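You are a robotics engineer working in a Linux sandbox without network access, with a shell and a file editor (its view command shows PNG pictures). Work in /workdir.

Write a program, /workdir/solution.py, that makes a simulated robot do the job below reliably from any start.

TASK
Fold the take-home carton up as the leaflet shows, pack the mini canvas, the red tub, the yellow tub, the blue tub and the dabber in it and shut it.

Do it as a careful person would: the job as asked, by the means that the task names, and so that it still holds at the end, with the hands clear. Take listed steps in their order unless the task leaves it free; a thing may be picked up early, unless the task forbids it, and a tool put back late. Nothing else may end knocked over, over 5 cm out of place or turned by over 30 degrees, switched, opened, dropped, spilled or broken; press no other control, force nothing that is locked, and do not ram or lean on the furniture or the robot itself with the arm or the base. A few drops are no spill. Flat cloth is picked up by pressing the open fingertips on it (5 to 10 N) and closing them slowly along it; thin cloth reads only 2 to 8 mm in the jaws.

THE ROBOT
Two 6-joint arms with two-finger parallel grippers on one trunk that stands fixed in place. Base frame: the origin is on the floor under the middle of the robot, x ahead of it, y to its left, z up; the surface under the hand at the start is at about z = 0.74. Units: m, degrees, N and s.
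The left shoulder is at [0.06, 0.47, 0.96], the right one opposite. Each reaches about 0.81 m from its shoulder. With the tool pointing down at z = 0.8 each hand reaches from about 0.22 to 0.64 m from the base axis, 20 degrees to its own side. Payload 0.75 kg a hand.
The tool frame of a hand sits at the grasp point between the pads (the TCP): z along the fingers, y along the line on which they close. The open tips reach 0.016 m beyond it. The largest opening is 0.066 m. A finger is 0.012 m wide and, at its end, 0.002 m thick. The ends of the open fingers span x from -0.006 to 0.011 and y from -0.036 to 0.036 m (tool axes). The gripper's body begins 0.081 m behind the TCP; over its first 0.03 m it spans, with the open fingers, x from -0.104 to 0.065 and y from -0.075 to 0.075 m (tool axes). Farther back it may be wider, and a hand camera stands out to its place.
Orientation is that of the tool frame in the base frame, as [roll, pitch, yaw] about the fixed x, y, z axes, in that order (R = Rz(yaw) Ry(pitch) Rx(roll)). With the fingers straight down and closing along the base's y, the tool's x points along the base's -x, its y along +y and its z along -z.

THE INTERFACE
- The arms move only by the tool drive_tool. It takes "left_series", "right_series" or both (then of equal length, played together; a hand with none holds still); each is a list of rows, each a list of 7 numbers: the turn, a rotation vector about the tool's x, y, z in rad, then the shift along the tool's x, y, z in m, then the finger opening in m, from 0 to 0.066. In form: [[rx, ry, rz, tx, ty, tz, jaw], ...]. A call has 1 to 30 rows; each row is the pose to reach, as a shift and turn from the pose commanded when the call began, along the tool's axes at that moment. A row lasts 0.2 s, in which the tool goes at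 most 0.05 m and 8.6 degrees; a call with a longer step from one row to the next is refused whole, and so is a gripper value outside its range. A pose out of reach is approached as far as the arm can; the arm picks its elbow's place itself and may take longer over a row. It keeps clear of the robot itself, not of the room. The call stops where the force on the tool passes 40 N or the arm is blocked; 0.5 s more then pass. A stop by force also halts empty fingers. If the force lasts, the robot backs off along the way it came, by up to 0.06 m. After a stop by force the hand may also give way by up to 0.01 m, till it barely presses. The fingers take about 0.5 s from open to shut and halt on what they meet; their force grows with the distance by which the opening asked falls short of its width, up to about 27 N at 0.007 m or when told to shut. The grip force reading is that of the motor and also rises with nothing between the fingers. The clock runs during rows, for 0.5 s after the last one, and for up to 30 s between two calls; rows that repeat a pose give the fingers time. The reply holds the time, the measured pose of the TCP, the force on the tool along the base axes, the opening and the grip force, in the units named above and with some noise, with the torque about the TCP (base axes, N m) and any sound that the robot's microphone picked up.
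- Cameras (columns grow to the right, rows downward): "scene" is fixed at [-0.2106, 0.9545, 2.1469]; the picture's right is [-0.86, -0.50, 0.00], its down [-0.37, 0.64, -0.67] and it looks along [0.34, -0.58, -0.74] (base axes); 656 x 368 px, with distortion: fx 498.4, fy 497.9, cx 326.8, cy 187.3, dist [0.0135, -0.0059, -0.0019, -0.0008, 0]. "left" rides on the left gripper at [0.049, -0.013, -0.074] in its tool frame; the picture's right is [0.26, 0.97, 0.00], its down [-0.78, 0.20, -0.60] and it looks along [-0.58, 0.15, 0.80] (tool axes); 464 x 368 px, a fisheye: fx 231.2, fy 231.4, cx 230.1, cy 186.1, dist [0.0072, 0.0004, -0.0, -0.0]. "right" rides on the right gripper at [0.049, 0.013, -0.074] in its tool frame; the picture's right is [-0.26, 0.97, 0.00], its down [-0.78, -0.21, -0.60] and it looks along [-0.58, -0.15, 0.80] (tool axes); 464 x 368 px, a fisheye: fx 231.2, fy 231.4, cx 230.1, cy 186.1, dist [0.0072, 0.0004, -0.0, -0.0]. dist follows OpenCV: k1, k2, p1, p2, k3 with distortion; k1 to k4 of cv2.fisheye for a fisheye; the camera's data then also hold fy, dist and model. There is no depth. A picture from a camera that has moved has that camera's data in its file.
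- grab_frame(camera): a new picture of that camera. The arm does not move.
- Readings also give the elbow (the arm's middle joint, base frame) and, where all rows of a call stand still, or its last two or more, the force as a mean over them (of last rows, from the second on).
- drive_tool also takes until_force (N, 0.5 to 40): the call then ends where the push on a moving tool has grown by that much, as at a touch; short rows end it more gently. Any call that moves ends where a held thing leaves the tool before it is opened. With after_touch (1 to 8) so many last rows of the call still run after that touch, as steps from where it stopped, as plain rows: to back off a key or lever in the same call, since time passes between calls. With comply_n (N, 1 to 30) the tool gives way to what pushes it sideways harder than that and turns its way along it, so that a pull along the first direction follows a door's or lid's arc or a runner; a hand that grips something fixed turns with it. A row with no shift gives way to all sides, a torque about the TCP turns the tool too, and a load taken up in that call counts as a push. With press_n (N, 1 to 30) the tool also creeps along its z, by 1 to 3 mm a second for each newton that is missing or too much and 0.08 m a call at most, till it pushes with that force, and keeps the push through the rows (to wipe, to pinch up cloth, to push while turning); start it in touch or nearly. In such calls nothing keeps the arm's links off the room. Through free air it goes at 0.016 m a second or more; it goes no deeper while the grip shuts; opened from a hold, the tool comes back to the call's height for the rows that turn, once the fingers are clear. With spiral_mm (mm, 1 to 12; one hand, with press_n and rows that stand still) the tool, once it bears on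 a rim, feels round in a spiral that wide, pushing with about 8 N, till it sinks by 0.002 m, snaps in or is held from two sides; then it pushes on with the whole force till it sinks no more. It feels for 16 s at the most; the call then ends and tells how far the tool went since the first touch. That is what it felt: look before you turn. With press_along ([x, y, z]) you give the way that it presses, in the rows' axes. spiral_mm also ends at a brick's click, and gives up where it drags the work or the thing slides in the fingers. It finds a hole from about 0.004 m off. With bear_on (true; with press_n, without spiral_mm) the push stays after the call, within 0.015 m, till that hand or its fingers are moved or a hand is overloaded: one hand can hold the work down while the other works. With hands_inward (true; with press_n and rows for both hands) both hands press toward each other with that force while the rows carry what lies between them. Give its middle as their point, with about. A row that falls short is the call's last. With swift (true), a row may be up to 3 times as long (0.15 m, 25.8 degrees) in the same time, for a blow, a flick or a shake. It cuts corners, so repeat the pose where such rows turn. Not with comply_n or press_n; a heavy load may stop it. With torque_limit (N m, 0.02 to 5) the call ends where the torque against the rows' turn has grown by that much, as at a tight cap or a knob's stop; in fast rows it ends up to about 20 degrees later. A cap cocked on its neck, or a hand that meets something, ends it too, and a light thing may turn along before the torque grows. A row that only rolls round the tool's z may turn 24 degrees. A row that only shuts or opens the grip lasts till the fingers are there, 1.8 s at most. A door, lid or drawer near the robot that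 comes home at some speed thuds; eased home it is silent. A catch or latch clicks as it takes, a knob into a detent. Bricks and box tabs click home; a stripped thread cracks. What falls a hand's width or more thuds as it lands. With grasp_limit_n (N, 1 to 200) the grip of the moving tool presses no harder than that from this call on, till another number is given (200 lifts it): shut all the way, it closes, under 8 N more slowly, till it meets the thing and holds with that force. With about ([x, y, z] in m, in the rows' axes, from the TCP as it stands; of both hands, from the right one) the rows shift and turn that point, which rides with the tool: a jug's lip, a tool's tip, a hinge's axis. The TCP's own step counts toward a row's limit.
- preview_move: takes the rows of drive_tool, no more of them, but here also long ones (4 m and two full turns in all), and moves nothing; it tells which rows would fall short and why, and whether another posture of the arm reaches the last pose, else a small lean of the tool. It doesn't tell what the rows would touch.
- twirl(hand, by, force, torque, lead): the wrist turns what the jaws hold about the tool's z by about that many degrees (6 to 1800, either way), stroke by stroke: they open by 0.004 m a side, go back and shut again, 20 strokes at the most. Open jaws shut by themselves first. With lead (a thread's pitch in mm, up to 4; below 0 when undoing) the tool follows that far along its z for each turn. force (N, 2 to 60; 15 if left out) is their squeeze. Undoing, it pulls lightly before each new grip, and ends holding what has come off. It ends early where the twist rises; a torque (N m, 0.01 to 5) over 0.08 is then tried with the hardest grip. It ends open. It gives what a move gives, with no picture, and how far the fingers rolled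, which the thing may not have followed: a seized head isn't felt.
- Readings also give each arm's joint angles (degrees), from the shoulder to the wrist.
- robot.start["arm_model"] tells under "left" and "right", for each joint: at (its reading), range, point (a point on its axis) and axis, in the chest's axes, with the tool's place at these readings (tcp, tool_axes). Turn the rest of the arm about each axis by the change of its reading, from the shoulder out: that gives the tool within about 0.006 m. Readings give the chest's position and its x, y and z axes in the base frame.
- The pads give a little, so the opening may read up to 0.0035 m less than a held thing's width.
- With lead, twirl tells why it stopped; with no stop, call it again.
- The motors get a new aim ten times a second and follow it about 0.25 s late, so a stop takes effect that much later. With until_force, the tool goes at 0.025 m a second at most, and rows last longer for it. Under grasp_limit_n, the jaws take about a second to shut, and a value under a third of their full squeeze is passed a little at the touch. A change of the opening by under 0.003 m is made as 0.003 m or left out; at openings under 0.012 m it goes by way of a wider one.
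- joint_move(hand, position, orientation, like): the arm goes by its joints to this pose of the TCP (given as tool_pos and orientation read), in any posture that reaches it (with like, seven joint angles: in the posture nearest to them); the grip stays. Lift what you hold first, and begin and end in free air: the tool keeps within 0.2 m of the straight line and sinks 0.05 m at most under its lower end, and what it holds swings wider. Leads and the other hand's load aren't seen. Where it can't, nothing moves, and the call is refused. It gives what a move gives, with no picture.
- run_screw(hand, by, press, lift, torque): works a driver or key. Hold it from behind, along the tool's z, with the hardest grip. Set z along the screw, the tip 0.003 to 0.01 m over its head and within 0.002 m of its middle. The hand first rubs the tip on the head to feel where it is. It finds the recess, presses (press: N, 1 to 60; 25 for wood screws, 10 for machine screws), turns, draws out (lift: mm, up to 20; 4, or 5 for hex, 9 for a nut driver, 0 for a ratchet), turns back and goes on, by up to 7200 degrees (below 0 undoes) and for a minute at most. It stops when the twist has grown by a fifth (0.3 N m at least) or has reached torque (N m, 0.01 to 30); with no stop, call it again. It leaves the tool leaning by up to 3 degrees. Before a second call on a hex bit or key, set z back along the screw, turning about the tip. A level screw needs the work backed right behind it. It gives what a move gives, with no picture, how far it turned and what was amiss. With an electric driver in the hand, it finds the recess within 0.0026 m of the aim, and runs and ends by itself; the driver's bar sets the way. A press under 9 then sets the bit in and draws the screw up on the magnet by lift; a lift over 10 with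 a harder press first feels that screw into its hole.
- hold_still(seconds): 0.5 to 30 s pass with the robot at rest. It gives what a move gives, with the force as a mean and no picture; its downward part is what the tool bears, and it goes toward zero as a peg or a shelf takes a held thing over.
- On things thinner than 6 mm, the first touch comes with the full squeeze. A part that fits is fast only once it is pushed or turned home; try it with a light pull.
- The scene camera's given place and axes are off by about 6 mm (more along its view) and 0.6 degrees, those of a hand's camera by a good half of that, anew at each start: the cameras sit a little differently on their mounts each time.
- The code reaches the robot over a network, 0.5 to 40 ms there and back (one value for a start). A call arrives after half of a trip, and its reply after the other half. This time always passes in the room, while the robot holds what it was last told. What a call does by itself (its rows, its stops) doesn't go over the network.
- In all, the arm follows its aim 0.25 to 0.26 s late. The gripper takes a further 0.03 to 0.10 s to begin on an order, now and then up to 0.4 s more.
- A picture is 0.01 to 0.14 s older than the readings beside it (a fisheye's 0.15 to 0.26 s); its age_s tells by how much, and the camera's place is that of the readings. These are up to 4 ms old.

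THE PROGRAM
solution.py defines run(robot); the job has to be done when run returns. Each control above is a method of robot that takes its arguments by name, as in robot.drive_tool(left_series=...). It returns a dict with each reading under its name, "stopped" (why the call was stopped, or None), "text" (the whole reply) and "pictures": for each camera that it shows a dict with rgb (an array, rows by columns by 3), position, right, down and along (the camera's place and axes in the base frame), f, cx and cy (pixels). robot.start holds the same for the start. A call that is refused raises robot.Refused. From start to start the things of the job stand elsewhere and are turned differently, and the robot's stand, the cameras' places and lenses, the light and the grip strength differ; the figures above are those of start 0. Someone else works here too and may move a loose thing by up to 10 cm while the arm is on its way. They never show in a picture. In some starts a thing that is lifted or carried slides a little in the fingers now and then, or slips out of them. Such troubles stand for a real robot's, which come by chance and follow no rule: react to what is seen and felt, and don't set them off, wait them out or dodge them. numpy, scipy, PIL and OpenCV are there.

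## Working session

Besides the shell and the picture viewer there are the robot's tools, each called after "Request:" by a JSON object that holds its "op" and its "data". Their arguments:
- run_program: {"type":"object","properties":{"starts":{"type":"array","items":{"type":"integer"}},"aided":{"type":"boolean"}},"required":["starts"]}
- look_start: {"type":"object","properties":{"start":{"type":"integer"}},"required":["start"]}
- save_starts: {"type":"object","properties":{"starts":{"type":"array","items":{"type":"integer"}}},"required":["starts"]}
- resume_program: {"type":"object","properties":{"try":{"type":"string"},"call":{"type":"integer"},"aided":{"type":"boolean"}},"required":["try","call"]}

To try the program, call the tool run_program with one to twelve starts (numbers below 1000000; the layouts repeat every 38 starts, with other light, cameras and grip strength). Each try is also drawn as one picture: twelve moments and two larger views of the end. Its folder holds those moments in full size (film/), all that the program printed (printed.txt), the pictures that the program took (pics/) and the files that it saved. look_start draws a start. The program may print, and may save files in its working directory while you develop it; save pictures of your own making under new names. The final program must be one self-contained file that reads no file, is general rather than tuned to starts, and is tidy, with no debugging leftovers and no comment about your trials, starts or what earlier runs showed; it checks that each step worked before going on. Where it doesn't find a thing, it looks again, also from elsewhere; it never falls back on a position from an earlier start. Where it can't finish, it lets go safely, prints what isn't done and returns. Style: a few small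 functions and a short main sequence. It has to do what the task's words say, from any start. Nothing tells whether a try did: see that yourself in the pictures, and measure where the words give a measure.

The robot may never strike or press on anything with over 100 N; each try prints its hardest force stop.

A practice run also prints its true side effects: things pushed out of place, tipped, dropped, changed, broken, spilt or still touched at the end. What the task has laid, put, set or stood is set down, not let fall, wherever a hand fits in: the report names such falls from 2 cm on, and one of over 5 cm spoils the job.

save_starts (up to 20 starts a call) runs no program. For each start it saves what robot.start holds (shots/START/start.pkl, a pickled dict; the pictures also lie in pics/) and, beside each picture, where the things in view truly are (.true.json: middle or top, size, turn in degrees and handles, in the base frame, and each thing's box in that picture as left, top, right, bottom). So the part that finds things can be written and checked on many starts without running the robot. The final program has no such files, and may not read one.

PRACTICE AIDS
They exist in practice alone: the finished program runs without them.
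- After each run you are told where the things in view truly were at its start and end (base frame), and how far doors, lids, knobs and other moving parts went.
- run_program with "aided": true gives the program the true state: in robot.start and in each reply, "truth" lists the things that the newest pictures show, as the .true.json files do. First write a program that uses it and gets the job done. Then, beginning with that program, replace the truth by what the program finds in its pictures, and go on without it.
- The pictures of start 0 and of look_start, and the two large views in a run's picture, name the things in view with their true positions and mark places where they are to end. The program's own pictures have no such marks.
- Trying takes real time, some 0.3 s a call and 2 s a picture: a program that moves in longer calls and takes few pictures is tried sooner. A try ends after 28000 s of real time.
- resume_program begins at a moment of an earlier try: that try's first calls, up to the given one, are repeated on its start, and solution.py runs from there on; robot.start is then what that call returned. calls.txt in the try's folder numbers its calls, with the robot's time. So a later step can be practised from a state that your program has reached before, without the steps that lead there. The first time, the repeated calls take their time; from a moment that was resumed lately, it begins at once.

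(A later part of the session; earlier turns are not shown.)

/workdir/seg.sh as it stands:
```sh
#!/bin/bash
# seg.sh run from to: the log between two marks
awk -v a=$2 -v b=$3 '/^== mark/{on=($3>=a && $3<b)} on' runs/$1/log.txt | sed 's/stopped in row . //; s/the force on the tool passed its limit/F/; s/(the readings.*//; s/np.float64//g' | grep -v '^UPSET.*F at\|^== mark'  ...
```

View /workdir/scratch/a.png

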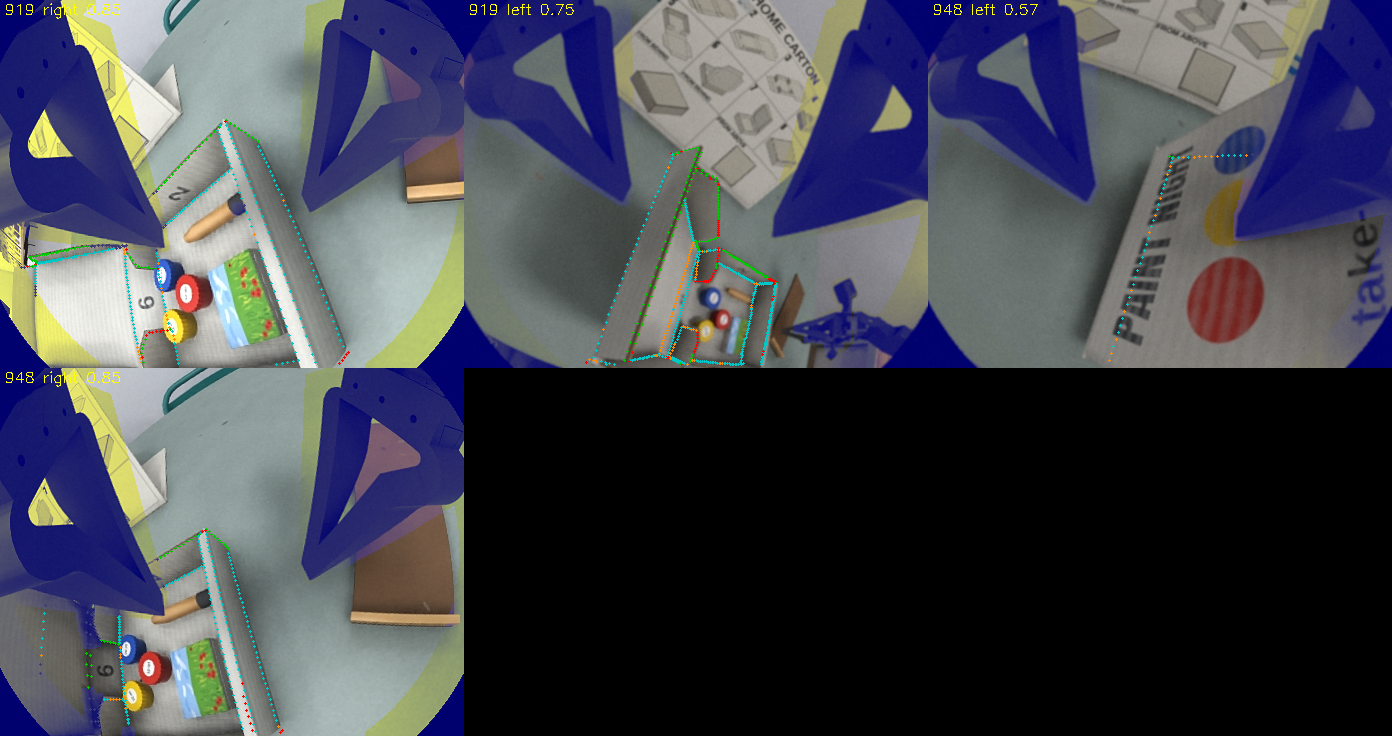

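```bash
cd /workdir; W=150; f(){ ./seg.sh 038_start$1 $2 $3 | grep -v '^ here\|^ see.* \(lr\|rl\) ' | sed 's/, 0.74.\]/]/; s/ stances//; s/score [-0-9.]*//g; s/| hold/h/'; }; f 16 17 52; f 13 0 42; f 1 39 57; f 1 76 110;  f 0 132 170; f 0 256 287; f 9 141 172
```

```text
ACT sideR tip_up 14.0
 sideL r along -30 lean 0 tilt -7 side 1 ; sideR l along 75 lean -15 tilt 0 side 1 ;
 see 24 r 0.64 0.64x202 
 see 26 r 0.72 0.72x165 
 #28 edge | r [-108 -32  3] e[2 -2 -1] F[-11 -3  5] gap 63.6/4 h 27 | | [0.394, -0.072] 30.0 0
 #29 tip | r [-106 -35  17] e[3 -5 -2] F[-13 -4 -7] gap 64.0/5 h 28 | sideR=4 | [0.396, -0.072] 31.0 4
 #30 tip | r [-83 -35 76] e[13 -5 -1] F[-2 0 -4] gap 61.6/0 h 27 | sideL=9 sideR=0 | [0.396, -0.073] 31.0 0
  -> 34 t=35 [ 0.396 -0.073] 31 sideL=8(9)
ACT sideR tip_up 13.1
 sideL r along -30 lean 0 tilt -7 side -1 ; sideR l along 75 lean -15 tilt 0 side 1 ;
 see 40 r 0.82 0.82x101 
 see 43 r 0.78 0.78x92 
 #46 edge | r [-106 -31  4] e[2 -0 0] F[-14 -3  2] gap 63.2/4 h 27 | | [0.397, -0.073] 31.0 0
 #47 tip | r [-100 -36  19] e[7 -6 1] F[-11 -3 -6] gap 63.6/5 h 26 | sideL=20 sideR=2 | [0.4, -0.073] 33.0 2
 #48 tip | r [-78 -35 79] e[15 -5 2] F[-4 -1 -2] gap 61.6/0 h 26 | sideL=13 sideR=0 | [0.4, -0.074] 33.0 0
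  -> 52 t=54 [ 0.399 -0.073] 32
ACT sideR tip_up 7.3
 sideL r along -30 lean 0 tilt -7 side 1 ; sideR l along 75 lean -30 tilt 15 side 1 ;
 see 14 r 0.44 0.44x228 mm+11
 see 16 r 0.88 0.88x183 mm+11
 #19 edge | r [-106 -33  5] e[3 -3 1] F[-15 -6  2] gap 63.4/4 h 27 | | [0.437, -0.136] 16.0 0
 #20 tip | r [-90 -29 28] e[18 0 10] F[-1 1 -6] gap 62.0/0 h 29 | | [0.441, -0.138] 18.0 0
  -> 24 t=19 [ 0.431 -0.137] 17
ACT sideR tip_up 7.5
 sideL r along -30 lean 0 tilt -7 side -1 ; sideR l along 75 lean -42 tilt 0 side 1 ;
 see 31 r 0.74 0.74x112 mm+12
 see 33 r 0.87 0.87x96 mm+12
 #36 edge | r [-107 -30  4] e[2 -0 1] F[-10 -3  2] gap 63.6/4 h 25 | | [0.444, -0.141] 18.0 0
 #37 tip | r [-104 -33  19] e[4 -3 0] F[-10 -3 -7] gap 64.0/5 h 24 | sideR=4 | [0.445, -0.141] 19.0 4
 #38 tip | r [-79 -32 83] e[16 -2 5] F[-2 0 -4] gap 62.0/0 h 24 | sideR=0 | [0.445, -0.141] 19.0 0
  -> 42 t=38 [ 0.434 -0.14 ] 18
ACT sideR scoop 8.6
 sideR r along -60 lean 16 tilt -7 side 1 ; sideR l along 40 lean -30 tilt 0 side 1 ;
 see 47 r 0.92 0.92x152 
 #50 edge | r [107 -59  5] e[-1 -4 0] F[15 3 -2] gap 64.0/5 h 28 | back=0 sideL=0 sideR=8 | [0.405, -0.069] 1.0 0
 #51 scoop | r [100 -62 21] e[-2 -6 -1] F[20 5 -4] gap 64.0/5 h 27 | sideR=27 | [0.403, -0.07] 0.0 0
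 #52 scoop | r [83 -63 40] e[5 -7 1] F[17 4 -2] gap 63.0/3 h 24 | sideR=58 | [0.402, -0.07] 0.0 0
 #53 scoop | r [57 -58 43] e[2 -3 2] F[14 3 -1] gap 62.7/2 h 25 | sideR=91 | [0.402, -0.07] 0.0 0
  -> 57 t=60 [ 0.402 -0.074] -1 sideR=45(44)
ACT sideL rock 5.5
 sideR r along -35 lean 18 tilt 0 side 1 ; sideL l along 75 lean 15 tilt 0 side -1 ;
 see 82 r 0.86 0.86x181 bearR+6
 #85 grip | r [97 -33 27] e[3 -2 0] F[7 6 -5] gap 14.1/0 h 28 | sideR=85 fearR=-15 bearR=-15 | [0.4, -0.071] -1.0 0
 #86 rock | r [85 -36 66] e[2 -5 -3] F[-7 -7 2] gap 2.2/13 h 26 | back=2 sideL=12 wingL=3 | [0.397, -0.072, 0.76] -1.0 12
  -> 91 t=100 [ 0.392 -0.071] -1 sideL=11(12)
ACT sideL scoop 4.4
 sideL r along -40 lean 0 tilt -7 side -1 ; sideL l along 60 lean 30 tilt 0 side 1 ;
 see 100 r 0.43 0.43x113 bearR+4
 #103 edge | r [-102 -40  5] e[5 0 2] F[-9 -4 4] gap 63.7/4 h 27 | back=0 lid=-0 | [0.396, -0.069] 0.0 0
 #104 scoop | r [-97 -40 22] e[4 -0 1] F[-7 1 -9] gap 63.4/3 h 27 | sideL=32 | [0.396, -0.069] 0.0 0
 #105 scoop | r [-79 -39 39] e[-4 1 1] F[-11 -7  5] gap 63.0/2 h 26 | sideL=63 | [0.396, -0.069] 0.0 0
 #106 scoop | r [-55 -38 41] e[1 2 1] F[-10 -6  5] gap 63.0/2 h 28 | sideL=94 | [0.396, -0.069] 0.0 0
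  -> 110 t=122 [ 0.401 -0.074] -1 sideL=44(45)
ACT sideL rock 3.6
 sideR r along -55 lean 8 tilt 0 side -1 ; sideL l along 75 lean 15 tilt 15 side -1 ;
 see 137 r 0.86 0.86x176 mm+7
 #140 grip | r [90 -57 21] e[-3 -7 -4] F[3 2 -2] gap 13.9/0 h 27 | | [0.391, -0.087] 10.0 0
 #141 rock | r [83 -61 56] e[1 -11 -11] F[-9 -7 1] gap 2.3/12 h 26 | back=3 sideL=5 sideR=89 | [0.388, -0.09, 0.76] 9.0 9
  -> 146 t=170 [ 0.389 -0.081] 10
MOVE carry [ 0.395 -0.075] 10
 sideR l along 45 lean -30 tilt 0 side 1 ;
 see 148 l 0.75 0.75x145 mm+9
  -> 156 t=183 [ 0.389 -0.079] 9
ACT sideL rock 1.7
 sideR r along -55 lean 8 tilt 0 side 1 ; sideL l along 55 lean 30 tilt 15 side -1 ;
 see 161 r 0.29 0.29x147 mm+10
 #164 grip | r [95 -52 26] e[2 -3 1] F[12 5 -0] gap 2.4/12 h 25 | back=0 sideL=-2 sideR=83 | [0.381, -0.085] 10.0 0
 #165 rock | r [78 -59 55] e[-5 -10 -12] F[-9 -6 2] gap 2.4/12 h 22 | sideL=-9 sideR=88 | [0.372, -0.09, 0.759] 7.0 7
  -> 170 t=202 [ 0.38  -0.082] 9
ACT sideL scoop 7.0
 sideL r along -60 lean -8 tilt -7 side 1 ; sideL l along 40 lean 15 tilt 0 side 1 ;
 see 262 r 0.51 0.51x215 mm+10
 #265 edge | r [-105 -54  4] e[3 1 0] F[-10 -5  1] gap 63.4/4 h 27 | sideR=78 | [0.382, -0.083] 10.0 0
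 #266 scoop | r [-100 -57  18] e[4 -3 -4] F[-8 1 -8] gap 63.0/2 h 25 | sideL=25 | [0.384, -0.084] 11.0 0
 #267 scoop | r [-77 -60 33] e[2 -5 -5] F[-6 -5 2] gap 62.0/0 h 26 | sideL=8 | [0.384, -0.085] 11.0 0
 #268 scoop | r [-55 -56 39] e[1 -1 -1] F[-7 -4 1] gap 62.0/0 h 24 | | [0.384, -0.085] 11.0 0
  -> 272 t=331 [ 0.395 -0.08 ] 11
ACT sideL scoop 12.2
 sideL r along -60 lean 0 tilt -7 side 1 ; sideL l along 40 lean 30 tilt 0 side 1 ;
 see 277 r 0.36 0.36x221 mm+11
 #280 edge | r [-104 -59  4] e[4 1 0] F[-9 -1 1] gap 63.2/4 h 23 | | [0.388, -0.088] 11.0 0
 #281 scoop | r [-100 -63  18] e[3 -3 -3] F[-5 -0 -9] gap 62.6/2 h 19 | sideL=23 | [0.389, -0.089] 12.0 0
 #282 scoop | r [-78 -64 33] e[1 -4 -5] F[-6 -5 1] gap 62.0/0 h 26 | sideL=9 | [0.391, -0.091] 13.0 0
 #283 scoop | r [-57 -61 36] e[0 -2 -3] F[-7 -4 2] gap 62.0/0 h 24 | | [0.391, -0.091] 13.0 0
  -> 287 t=348 [ 0.409 -0.087] 13
ACT sideL scoop 8.6
 sideL r along -40 lean -8 tilt -7 side -1 ; sideL l along 60 lean 30 tilt 0 side 1 ;
 see 146 r 0.14 0.14x105 
 #149 edge | r [-108 -34  5] e[0 1 1] F[-11 -6 12] gap 63.4/4 h 20 | sideR=84 | [0.417, -0.089] -1.0 0
 #150 scoop | r [-97 -41 17] e[7 -5 -5] F[-6 0 -8] gap 62.7/3 h 18 | sideL=21 | [0.42, -0.091] 1.0 0
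 #151 scoop | r [-74 -42 32] e[5 -7 -6] F[-6 -6 3] gap 62.1/0 h 15 | sideL=9 | [0.421, -0.091] 2.0 0
 #152 scoop | r [-55 -38 38] e[1 -2 -3] F[-6 -6 2] gap 62.1/0 h 17 | | [0.421, -0.091] 2.0 0
  -> 156 t=180 [ 0.431 -0.092] 0 sideL=7(9)
ACT sideL scoop 8.6
 sideL r along -60 lean 0 tilt -7 side -1 ; sideL l along 40 lean 30 tilt -15 side 1 ;
 see 162 r 0.02 0.02x110 mm+12
 #165 edge | r [-116 -56  4] e[-8 4 0] F[-17 -8 16] gap 64.0/5 h 21 | | [0.438, -0.101] 2.0 0
 #166 scoop | r [-97 -66 17] e[6 -5 -5] F[-5 1 -8] gap 62.7/1 h 19 | sideL=21 | [0.439, -0.101] 2.0 0
 #167 scoop | r [-75 -68 31] e[3 -7 -7] F[-6 -6 2] gap 62.1/0 h 23 | sideL=9 | [0.439, -0.101] 3.0 0
 #168 scoop | r [-56 -61 39] e[0 -1 -1] F[-7 -6 2] gap 62.1/0 h 22 | | [0.439, -0.101] 3.0 0
  -> 172 t=198 [ 0.426 -0.097] 2
```

```bash
cd /workdir; ls; wc -l src/*.py; cat src/01_geo.py src/02_kin.py src/03_model.py
```

```text
__pycache__
b.sh
dev
f.sh
pics
r.sh
runs
scratch
seg.sh
shots
sim
solution.py
src
start0
   64 src/01_geo.py
   64 src/02_kin.py
   92 src/03_model.py
   92 src/04_view.py
  128 src/05_track.py
   92 src/06_find.py
  236 src/07_rig.py
  146 src/08_plan.py
  402 src/09_fold.py
  139 src/10_pack.py
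  207 src/11_job.py
 1662 total
"""Folds the take-home carton, packs the art things in it and shuts it.

The hand cameras keep track of the carton's place, its crease angles and the arms' own errors. Each fold is made by one
hand while the other holds the carton down, and is looked at afterwards and repeated if need be. Folded card springs
back, so every flap is taken well past the angle at which it is to stay.

Poses are 4 x 4 matrices in metres; angles are in degrees; places on the carton are in millimetres.
"""
import collections
import itertools
import time

import cv2
import numpy as np
from scipy.spatial import ConvexHull
from scipy.spatial.transform import Rotation

HANDS = ('left', 'right')
X, Y, Z = np.eye(3)
OUTWARD = {'left': Y, 'right': -Y}
STILL = np.zeros(3)
TABLE_Z = 0.74


class Upset(Exception):
    """A move did not go as planned."""


class GaveUp(Exception):
    """The job can't be finished."""


# ---------------------------------------------------------------- Geometry

def sind(angle): return np.sin(np.radians(angle))
def cosd(angle): return np.cos(np.radians(angle))
def way(angle): return np.exp(1j * np.radians(angle))
def norm(v): return np.linalg.norm(v, axis=-1)
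def unit(v): return np.asarray(v, float) / (np.linalg.norm(v) + 1e-12)
def rot(axis, angle): return cv2.Rodrigues(unit(axis) * np.radians(angle))[0]
def inv(T): return pose(T[:3, :3].T, -T[:3, :3].T @ T[:3, 3])
def apply(T, points): return np.asarray(points) @ T[:3, :3].T + T[:3, 3]
def yaw_of(T): return np.degrees(np.arctan2(T[1, 0], T[0, 0]))
def on_table(x, y, yaw): return pose(rot(Z, yaw), [x, y, TABLE_Z])
def shifted(T, shift): return pose(T[:3, :3], T[:3, 3] + shift)
def raised(T, mm): return shifted(T, Z * mm / 1000)
def turn_between(A, B): return Rotation.from_matrix(B[:3, :3] @ A[:3, :3].T).as_rotvec()
def turned(T, turn, shift): return pose(cv2.Rodrigues(turn)[0] @ T[:3, :3], T[:3, 3] + shift)
def between(A, B, t): return turned(A, turn_between(A, B) * t, (B - A)[:3, 3] * t)
def steps(start, end, size): return np.linspace(start, end, int(abs(end - start) / size) + 2)
def other(hand): return HANDS[hand == 'left']


def pose(R, place):
    T = np.eye(4)
    T[:3, :3], T[:3, 3] = R, place
    return T


def downward(closing):
    """The tool's axes with the fingers straight down, closing along a level direction."""
    return np.column_stack([np.cross(Z, closing), closing, -Z])


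# ---------------------------------------------------------------- The arms' build

SHOULDER = {'left': np.array([0.06, 0.47, 0.96]), 'right': np.array([0.06, -0.47, 0.96])}
UPPER, KINK, FORE, HAND = np.hypot(0.3, 0.06), np.degrees(np.arctan(0.2)), 0.3, 0.1997
TOOL = np.array([[0, 0, 1], [0, 1, 0], [-1, 0, 0.]])
SENSE = {'left': np.array([-1, 1, 1, -1, 1, -1]), 'right': np.ones(6)}
JOINT_RANGE = np.array([[-174, -103, 22, -174, -104, -174], [174, 69, 177, 174, 125, 174]])
OPEN = 0.066
TIP = np.array([0.0037, 0, 0.016])
FINGER = np.array([(-1.2, 0, 16), (8.6, 0, 16), (8.6, 2.2, 16), (21, 18, -28), (28, 27, -50), (19, 28, -52), (16, 26, -76),
                   (19, 8, -89), (-27, 0, -60)]) / 1000
BULK = np.array([(0, y, -92, 23) for y in (-56, -28, 0, 28, 56)]
                + [(-76, 0, -120, 33), (-35, 0, -120, 33), (42, -10, -88, 24), (42, 10, -88, 24), (0, 0, -160, 36), (0, 0, -200, 40)]) / 1000


def chain(hand, q):
    """The tool's pose at these joint angles, and each joint's point and axis."""
    waist, shoulder = rot(Z, q[0]), SHOULDER[hand]
    elbow = shoulder + waist @ rot(Y, q[1] + KINK) @ Z * UPPER
    fore = waist @ rot(Y, q[1] + q[2] - 90)
    wrist, rolled = elbow + fore[:, 0] * FORE, fore @ rot(X, q[3])
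    last = rolled @ rot(Y, q[4]) @ rot(X, q[5])
    return (pose(last @ TOOL, wrist + last[:, 0] * HAND), np.array([shoulder, shoulder, elbow, wrist, wrist, wrist]),
            np.array([Z, waist[:, 1], waist[:, 1], fore[:, 0], rolled[:, 1], last[:, 0]]))


def to_wrist(hand, T):
    return T[:3, 3] - HAND * T[:3, 2] - SHOULDER[hand]


def solve(hand, T):
    """The joint angles that bring the tool to a pose, or as near as the stretched arm gets."""
    d = to_wrist(hand, T)
    waist = np.degrees(np.arctan2(d[1], d[0]))
    bend = np.degrees(np.arccos(np.clip((d @ d - UPPER ** 2 - FORE ** 2) / (2 * UPPER * FORE), -1, 0.987)))
    lean = np.degrees(np.arctan2(np.hypot(d[0], d[1]), d[2])) - np.angle(UPPER + FORE * way(bend), deg=True)
    M = (rot(Z, waist) @ rot(Y, lean + bend - 90)).T @ T[:3, :3] @ TOOL.T
    wrist = np.degrees([np.arctan2(M[1, 0], -M[2, 0]), np.arccos(np.clip(M[0, 0], -1, 1)), np.arctan2(M[0, 1], M[0, 2])])
    return np.array([waist, lean - KINK, bend + KINK, *wrist])


def jacobian(hand, q):
    """The tool's turn and shift for each joint's turn, and for a plain shift."""
    T, points, axes = chain(hand, q)
    return np.block([[axes.T, np.zeros((3, 3))], [np.cross(axes, T[:3, 3] - points).T, np.eye(3)]])


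def fingertips(T, gap):
    return apply(T, [TIP - Y * gap / 2, TIP + Y * gap / 2])


def balls(hand, T):
    """Centres and radii of spheres that cover a gripper's body and its forearm."""
    elbow, wrist = chain(hand, solve(hand, T))[1][2:4]
    return np.vstack([apply(T, BULK[:, :3]), np.linspace(elbow, wrist, 6)[:-1]]), np.r_[BULK[:, 3], [0.04] * 5]


def comfort(hand, poses):
    """How many degrees the arm has left to its nearest limit on its way through these poses."""
    q = np.unwrap([solve(hand, T) for T in poses], period=360, axis=0).T
    beyond = np.clip(norm([to_wrist(hand, T) for T in poses]) - 0.604, 0, None)
    return np.min([70 - q[1], (q[2] - 25) / 2 - 300 * beyond, (176 - q[2]) / 2, q[4] - 12, 126 - q[4], *(175 - abs(q[[3, 5]])) / 2])


# ---------------------------------------------------------------- The carton's build
# Its frame lies under the middle of the base, with y toward the lid. L and R are its left and right as seen from the front
# wall; fear and bear are the front and back ears.

CARD = 0.0028
SPAN = dict(side=48.5, front=48.2, top=6.8, inner=44.6, back=48., lid=183.2, wing=40.6, flap=38.7)
SLOTS = [np.array([(k * 33, -92.1), (k * 69.5, -92.1), (k * 69.5, -87.3), (k * 33, -87.3)][::-k]) / 1000 for k in (-1, 1)]


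def cut_blank():
    """For each panel its parent, a point on its crease, the crease's axis and its outline on the flat blank."""
    middle = dict(base=(None, 0, 1, [(91.5, -96.5), (91.5, 96.5)]),
                  front=('base', -96.5, -1, [(93.6, -144.7), (93.6, -96.5)]),
                  top=('front', -144.7, -1, [(89.7, -151.5), (90, -144.7)]),
                  inner=('top', -151.5, -1, [(32.5, -196.1), (35, -199), (66, -199), (68.5, -196.1), (86.6, -196.1), (89.7, -151.5)]),
                  back=('base', 96.5, 1, [(92, 96.5), (92, 144.5)]),
                  lid=('back', 144.5, 1, [(86.7, 144.5), (86.7, 327.7)]),
                  flap=('lid', 327.7, 1, [(81.5, 327.7), (69.5, 366.4)]))
    right = dict(side=('base', (91.5, 0), (0, -1), [(91.5, -93.3), (140, -93.3), (140, 93.3), (91.5, 93.3)]),
                 fear=('side', (0, -93.3), (-1, 0), [(95.3, -152), (128, -152), (138.1, -133), (138.1, -93.3), (95.3, -93.3)]),
                 bear=('side', (0, 93.3), (1, 0), [(95.3, 93.3), (138.1, 93.3), (138.1, 128), (128, 147.1), (95.3, 147.1)]),
                 wing=('lid', (86.7, 0), (0, -1), [(86.7, 149.2), (97, 152.4), (107, 160.6), (117, 173.6), (127.3, 193), (127.3, 304.5), (86.7, 320.2)]))
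    panels = {name: (parent, (0, y), (sense, 0), half + [(-u, v) for u, v in half[::-1]]) for name, (parent, y, sense, half) in middle.items()}
    for (end, k), (name, (parent, point, axis, outline)) in itertools.product((('L', -1), ('R', 1)), right.items()):
        panels[name + end] = parent + end * (parent in right), (k * point[0], point[1]), (axis[0], k * axis[1]), [(k * u, v) for u, v in outline][::k]
    return {name: (parent, np.array([*point, 500 * CARD]) / 1000, np.array([*axis, 0.]), np.array(outline) / 1000)
            for name, (parent, point, axis, outline) in panels.items()}


PANELS = cut_blank()
NAMES = list(PANELS)
HINGES = NAMES[1:]


def lineage(name):
    return [] if name == 'base' else lineage(PANELS[name][0]) + [name]


def fold(angles):
    """Each panel's pose in the carton's frame at these crease angles."""
    frames = {'base': np.eye(4)}
    for name in HINGES:
        parent, point, axis, _ = PANELS[name]
        R = rot(axis, angles.get(name, 0.))
        frames[name] = frames[parent] @ pose(R, point - R @ point)
    return frames


def hull(outline):
    """Outward normals and distances of the lines that bound an outline."""
    planes = ConvexHull(outline).equations
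    return planes[:, :2], -planes[:, 2]


def beyond(bounds, points):
    """How far points lie outside a hull, seen from above; below 0 inside it."""
    return (points[..., :2] @ bounds[0].T - bounds[1]).max(-1)


MOVED_BY = np.array([[hinge in lineage(name) for hinge in HINGES] for name in NAMES])
HULLS = [hull(PANELS[name][3]) for name in NAMES]


def border_points():
    """Points along the panels' borders: panel, place, outward normal, and the panel that is creased on there (or -1)."""
    found = []
    for i, name in enumerate(NAMES):
        for outline in [PANELS[name][3]] + SLOTS * (name == 'base'):
            for a, b in zip(outline, np.roll(outline, -1, 0)):
                out, count = unit([(b - a)[1], -(b - a)[0]]), round(norm(b - a) / 0.005)
                for p in a + np.outer(np.arange(count) + 0.5, b - a) / max(count, 1):
                    joined = [j for j, bounds in enumerate(HULLS) if j != i and beyond(bounds, p + 0.0005 * out) < 0]
                    if not joined or joined[0] > i:
                        found += [(i, (*p, z), (*out, 0), joined[0] if joined else -1) for z in (0, CARD)]
    return [np.array(column) for column in zip(*found)]


EDGE_PANEL, EDGE_POINT, EDGE_OUT, EDGE_CREASE = border_points()


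def panel_hits(frames, eye, points):
    """For each panel, where the line of sight to each point meets it (1 is at the point), or inf."""
    hits = np.full((len(NAMES), len(points)), np.inf)
    for i, bounds in enumerate(HULLS):
        start = apply(inv(frames[i]), eye)
        ray = apply(inv(frames[i]), points) - start
        for z in (0.0003, CARD - 0.0003):
            t = (z - start[2]) / np.where(abs(ray[:, 2]) < 1e-9, 1e-9, ray[:, 2])
            hits[i] = np.minimum(hits[i], np.where((beyond(bounds, start + ray * t[:, None]) < -0.0003) & (t > 0), t, np.inf))
    return hits
```

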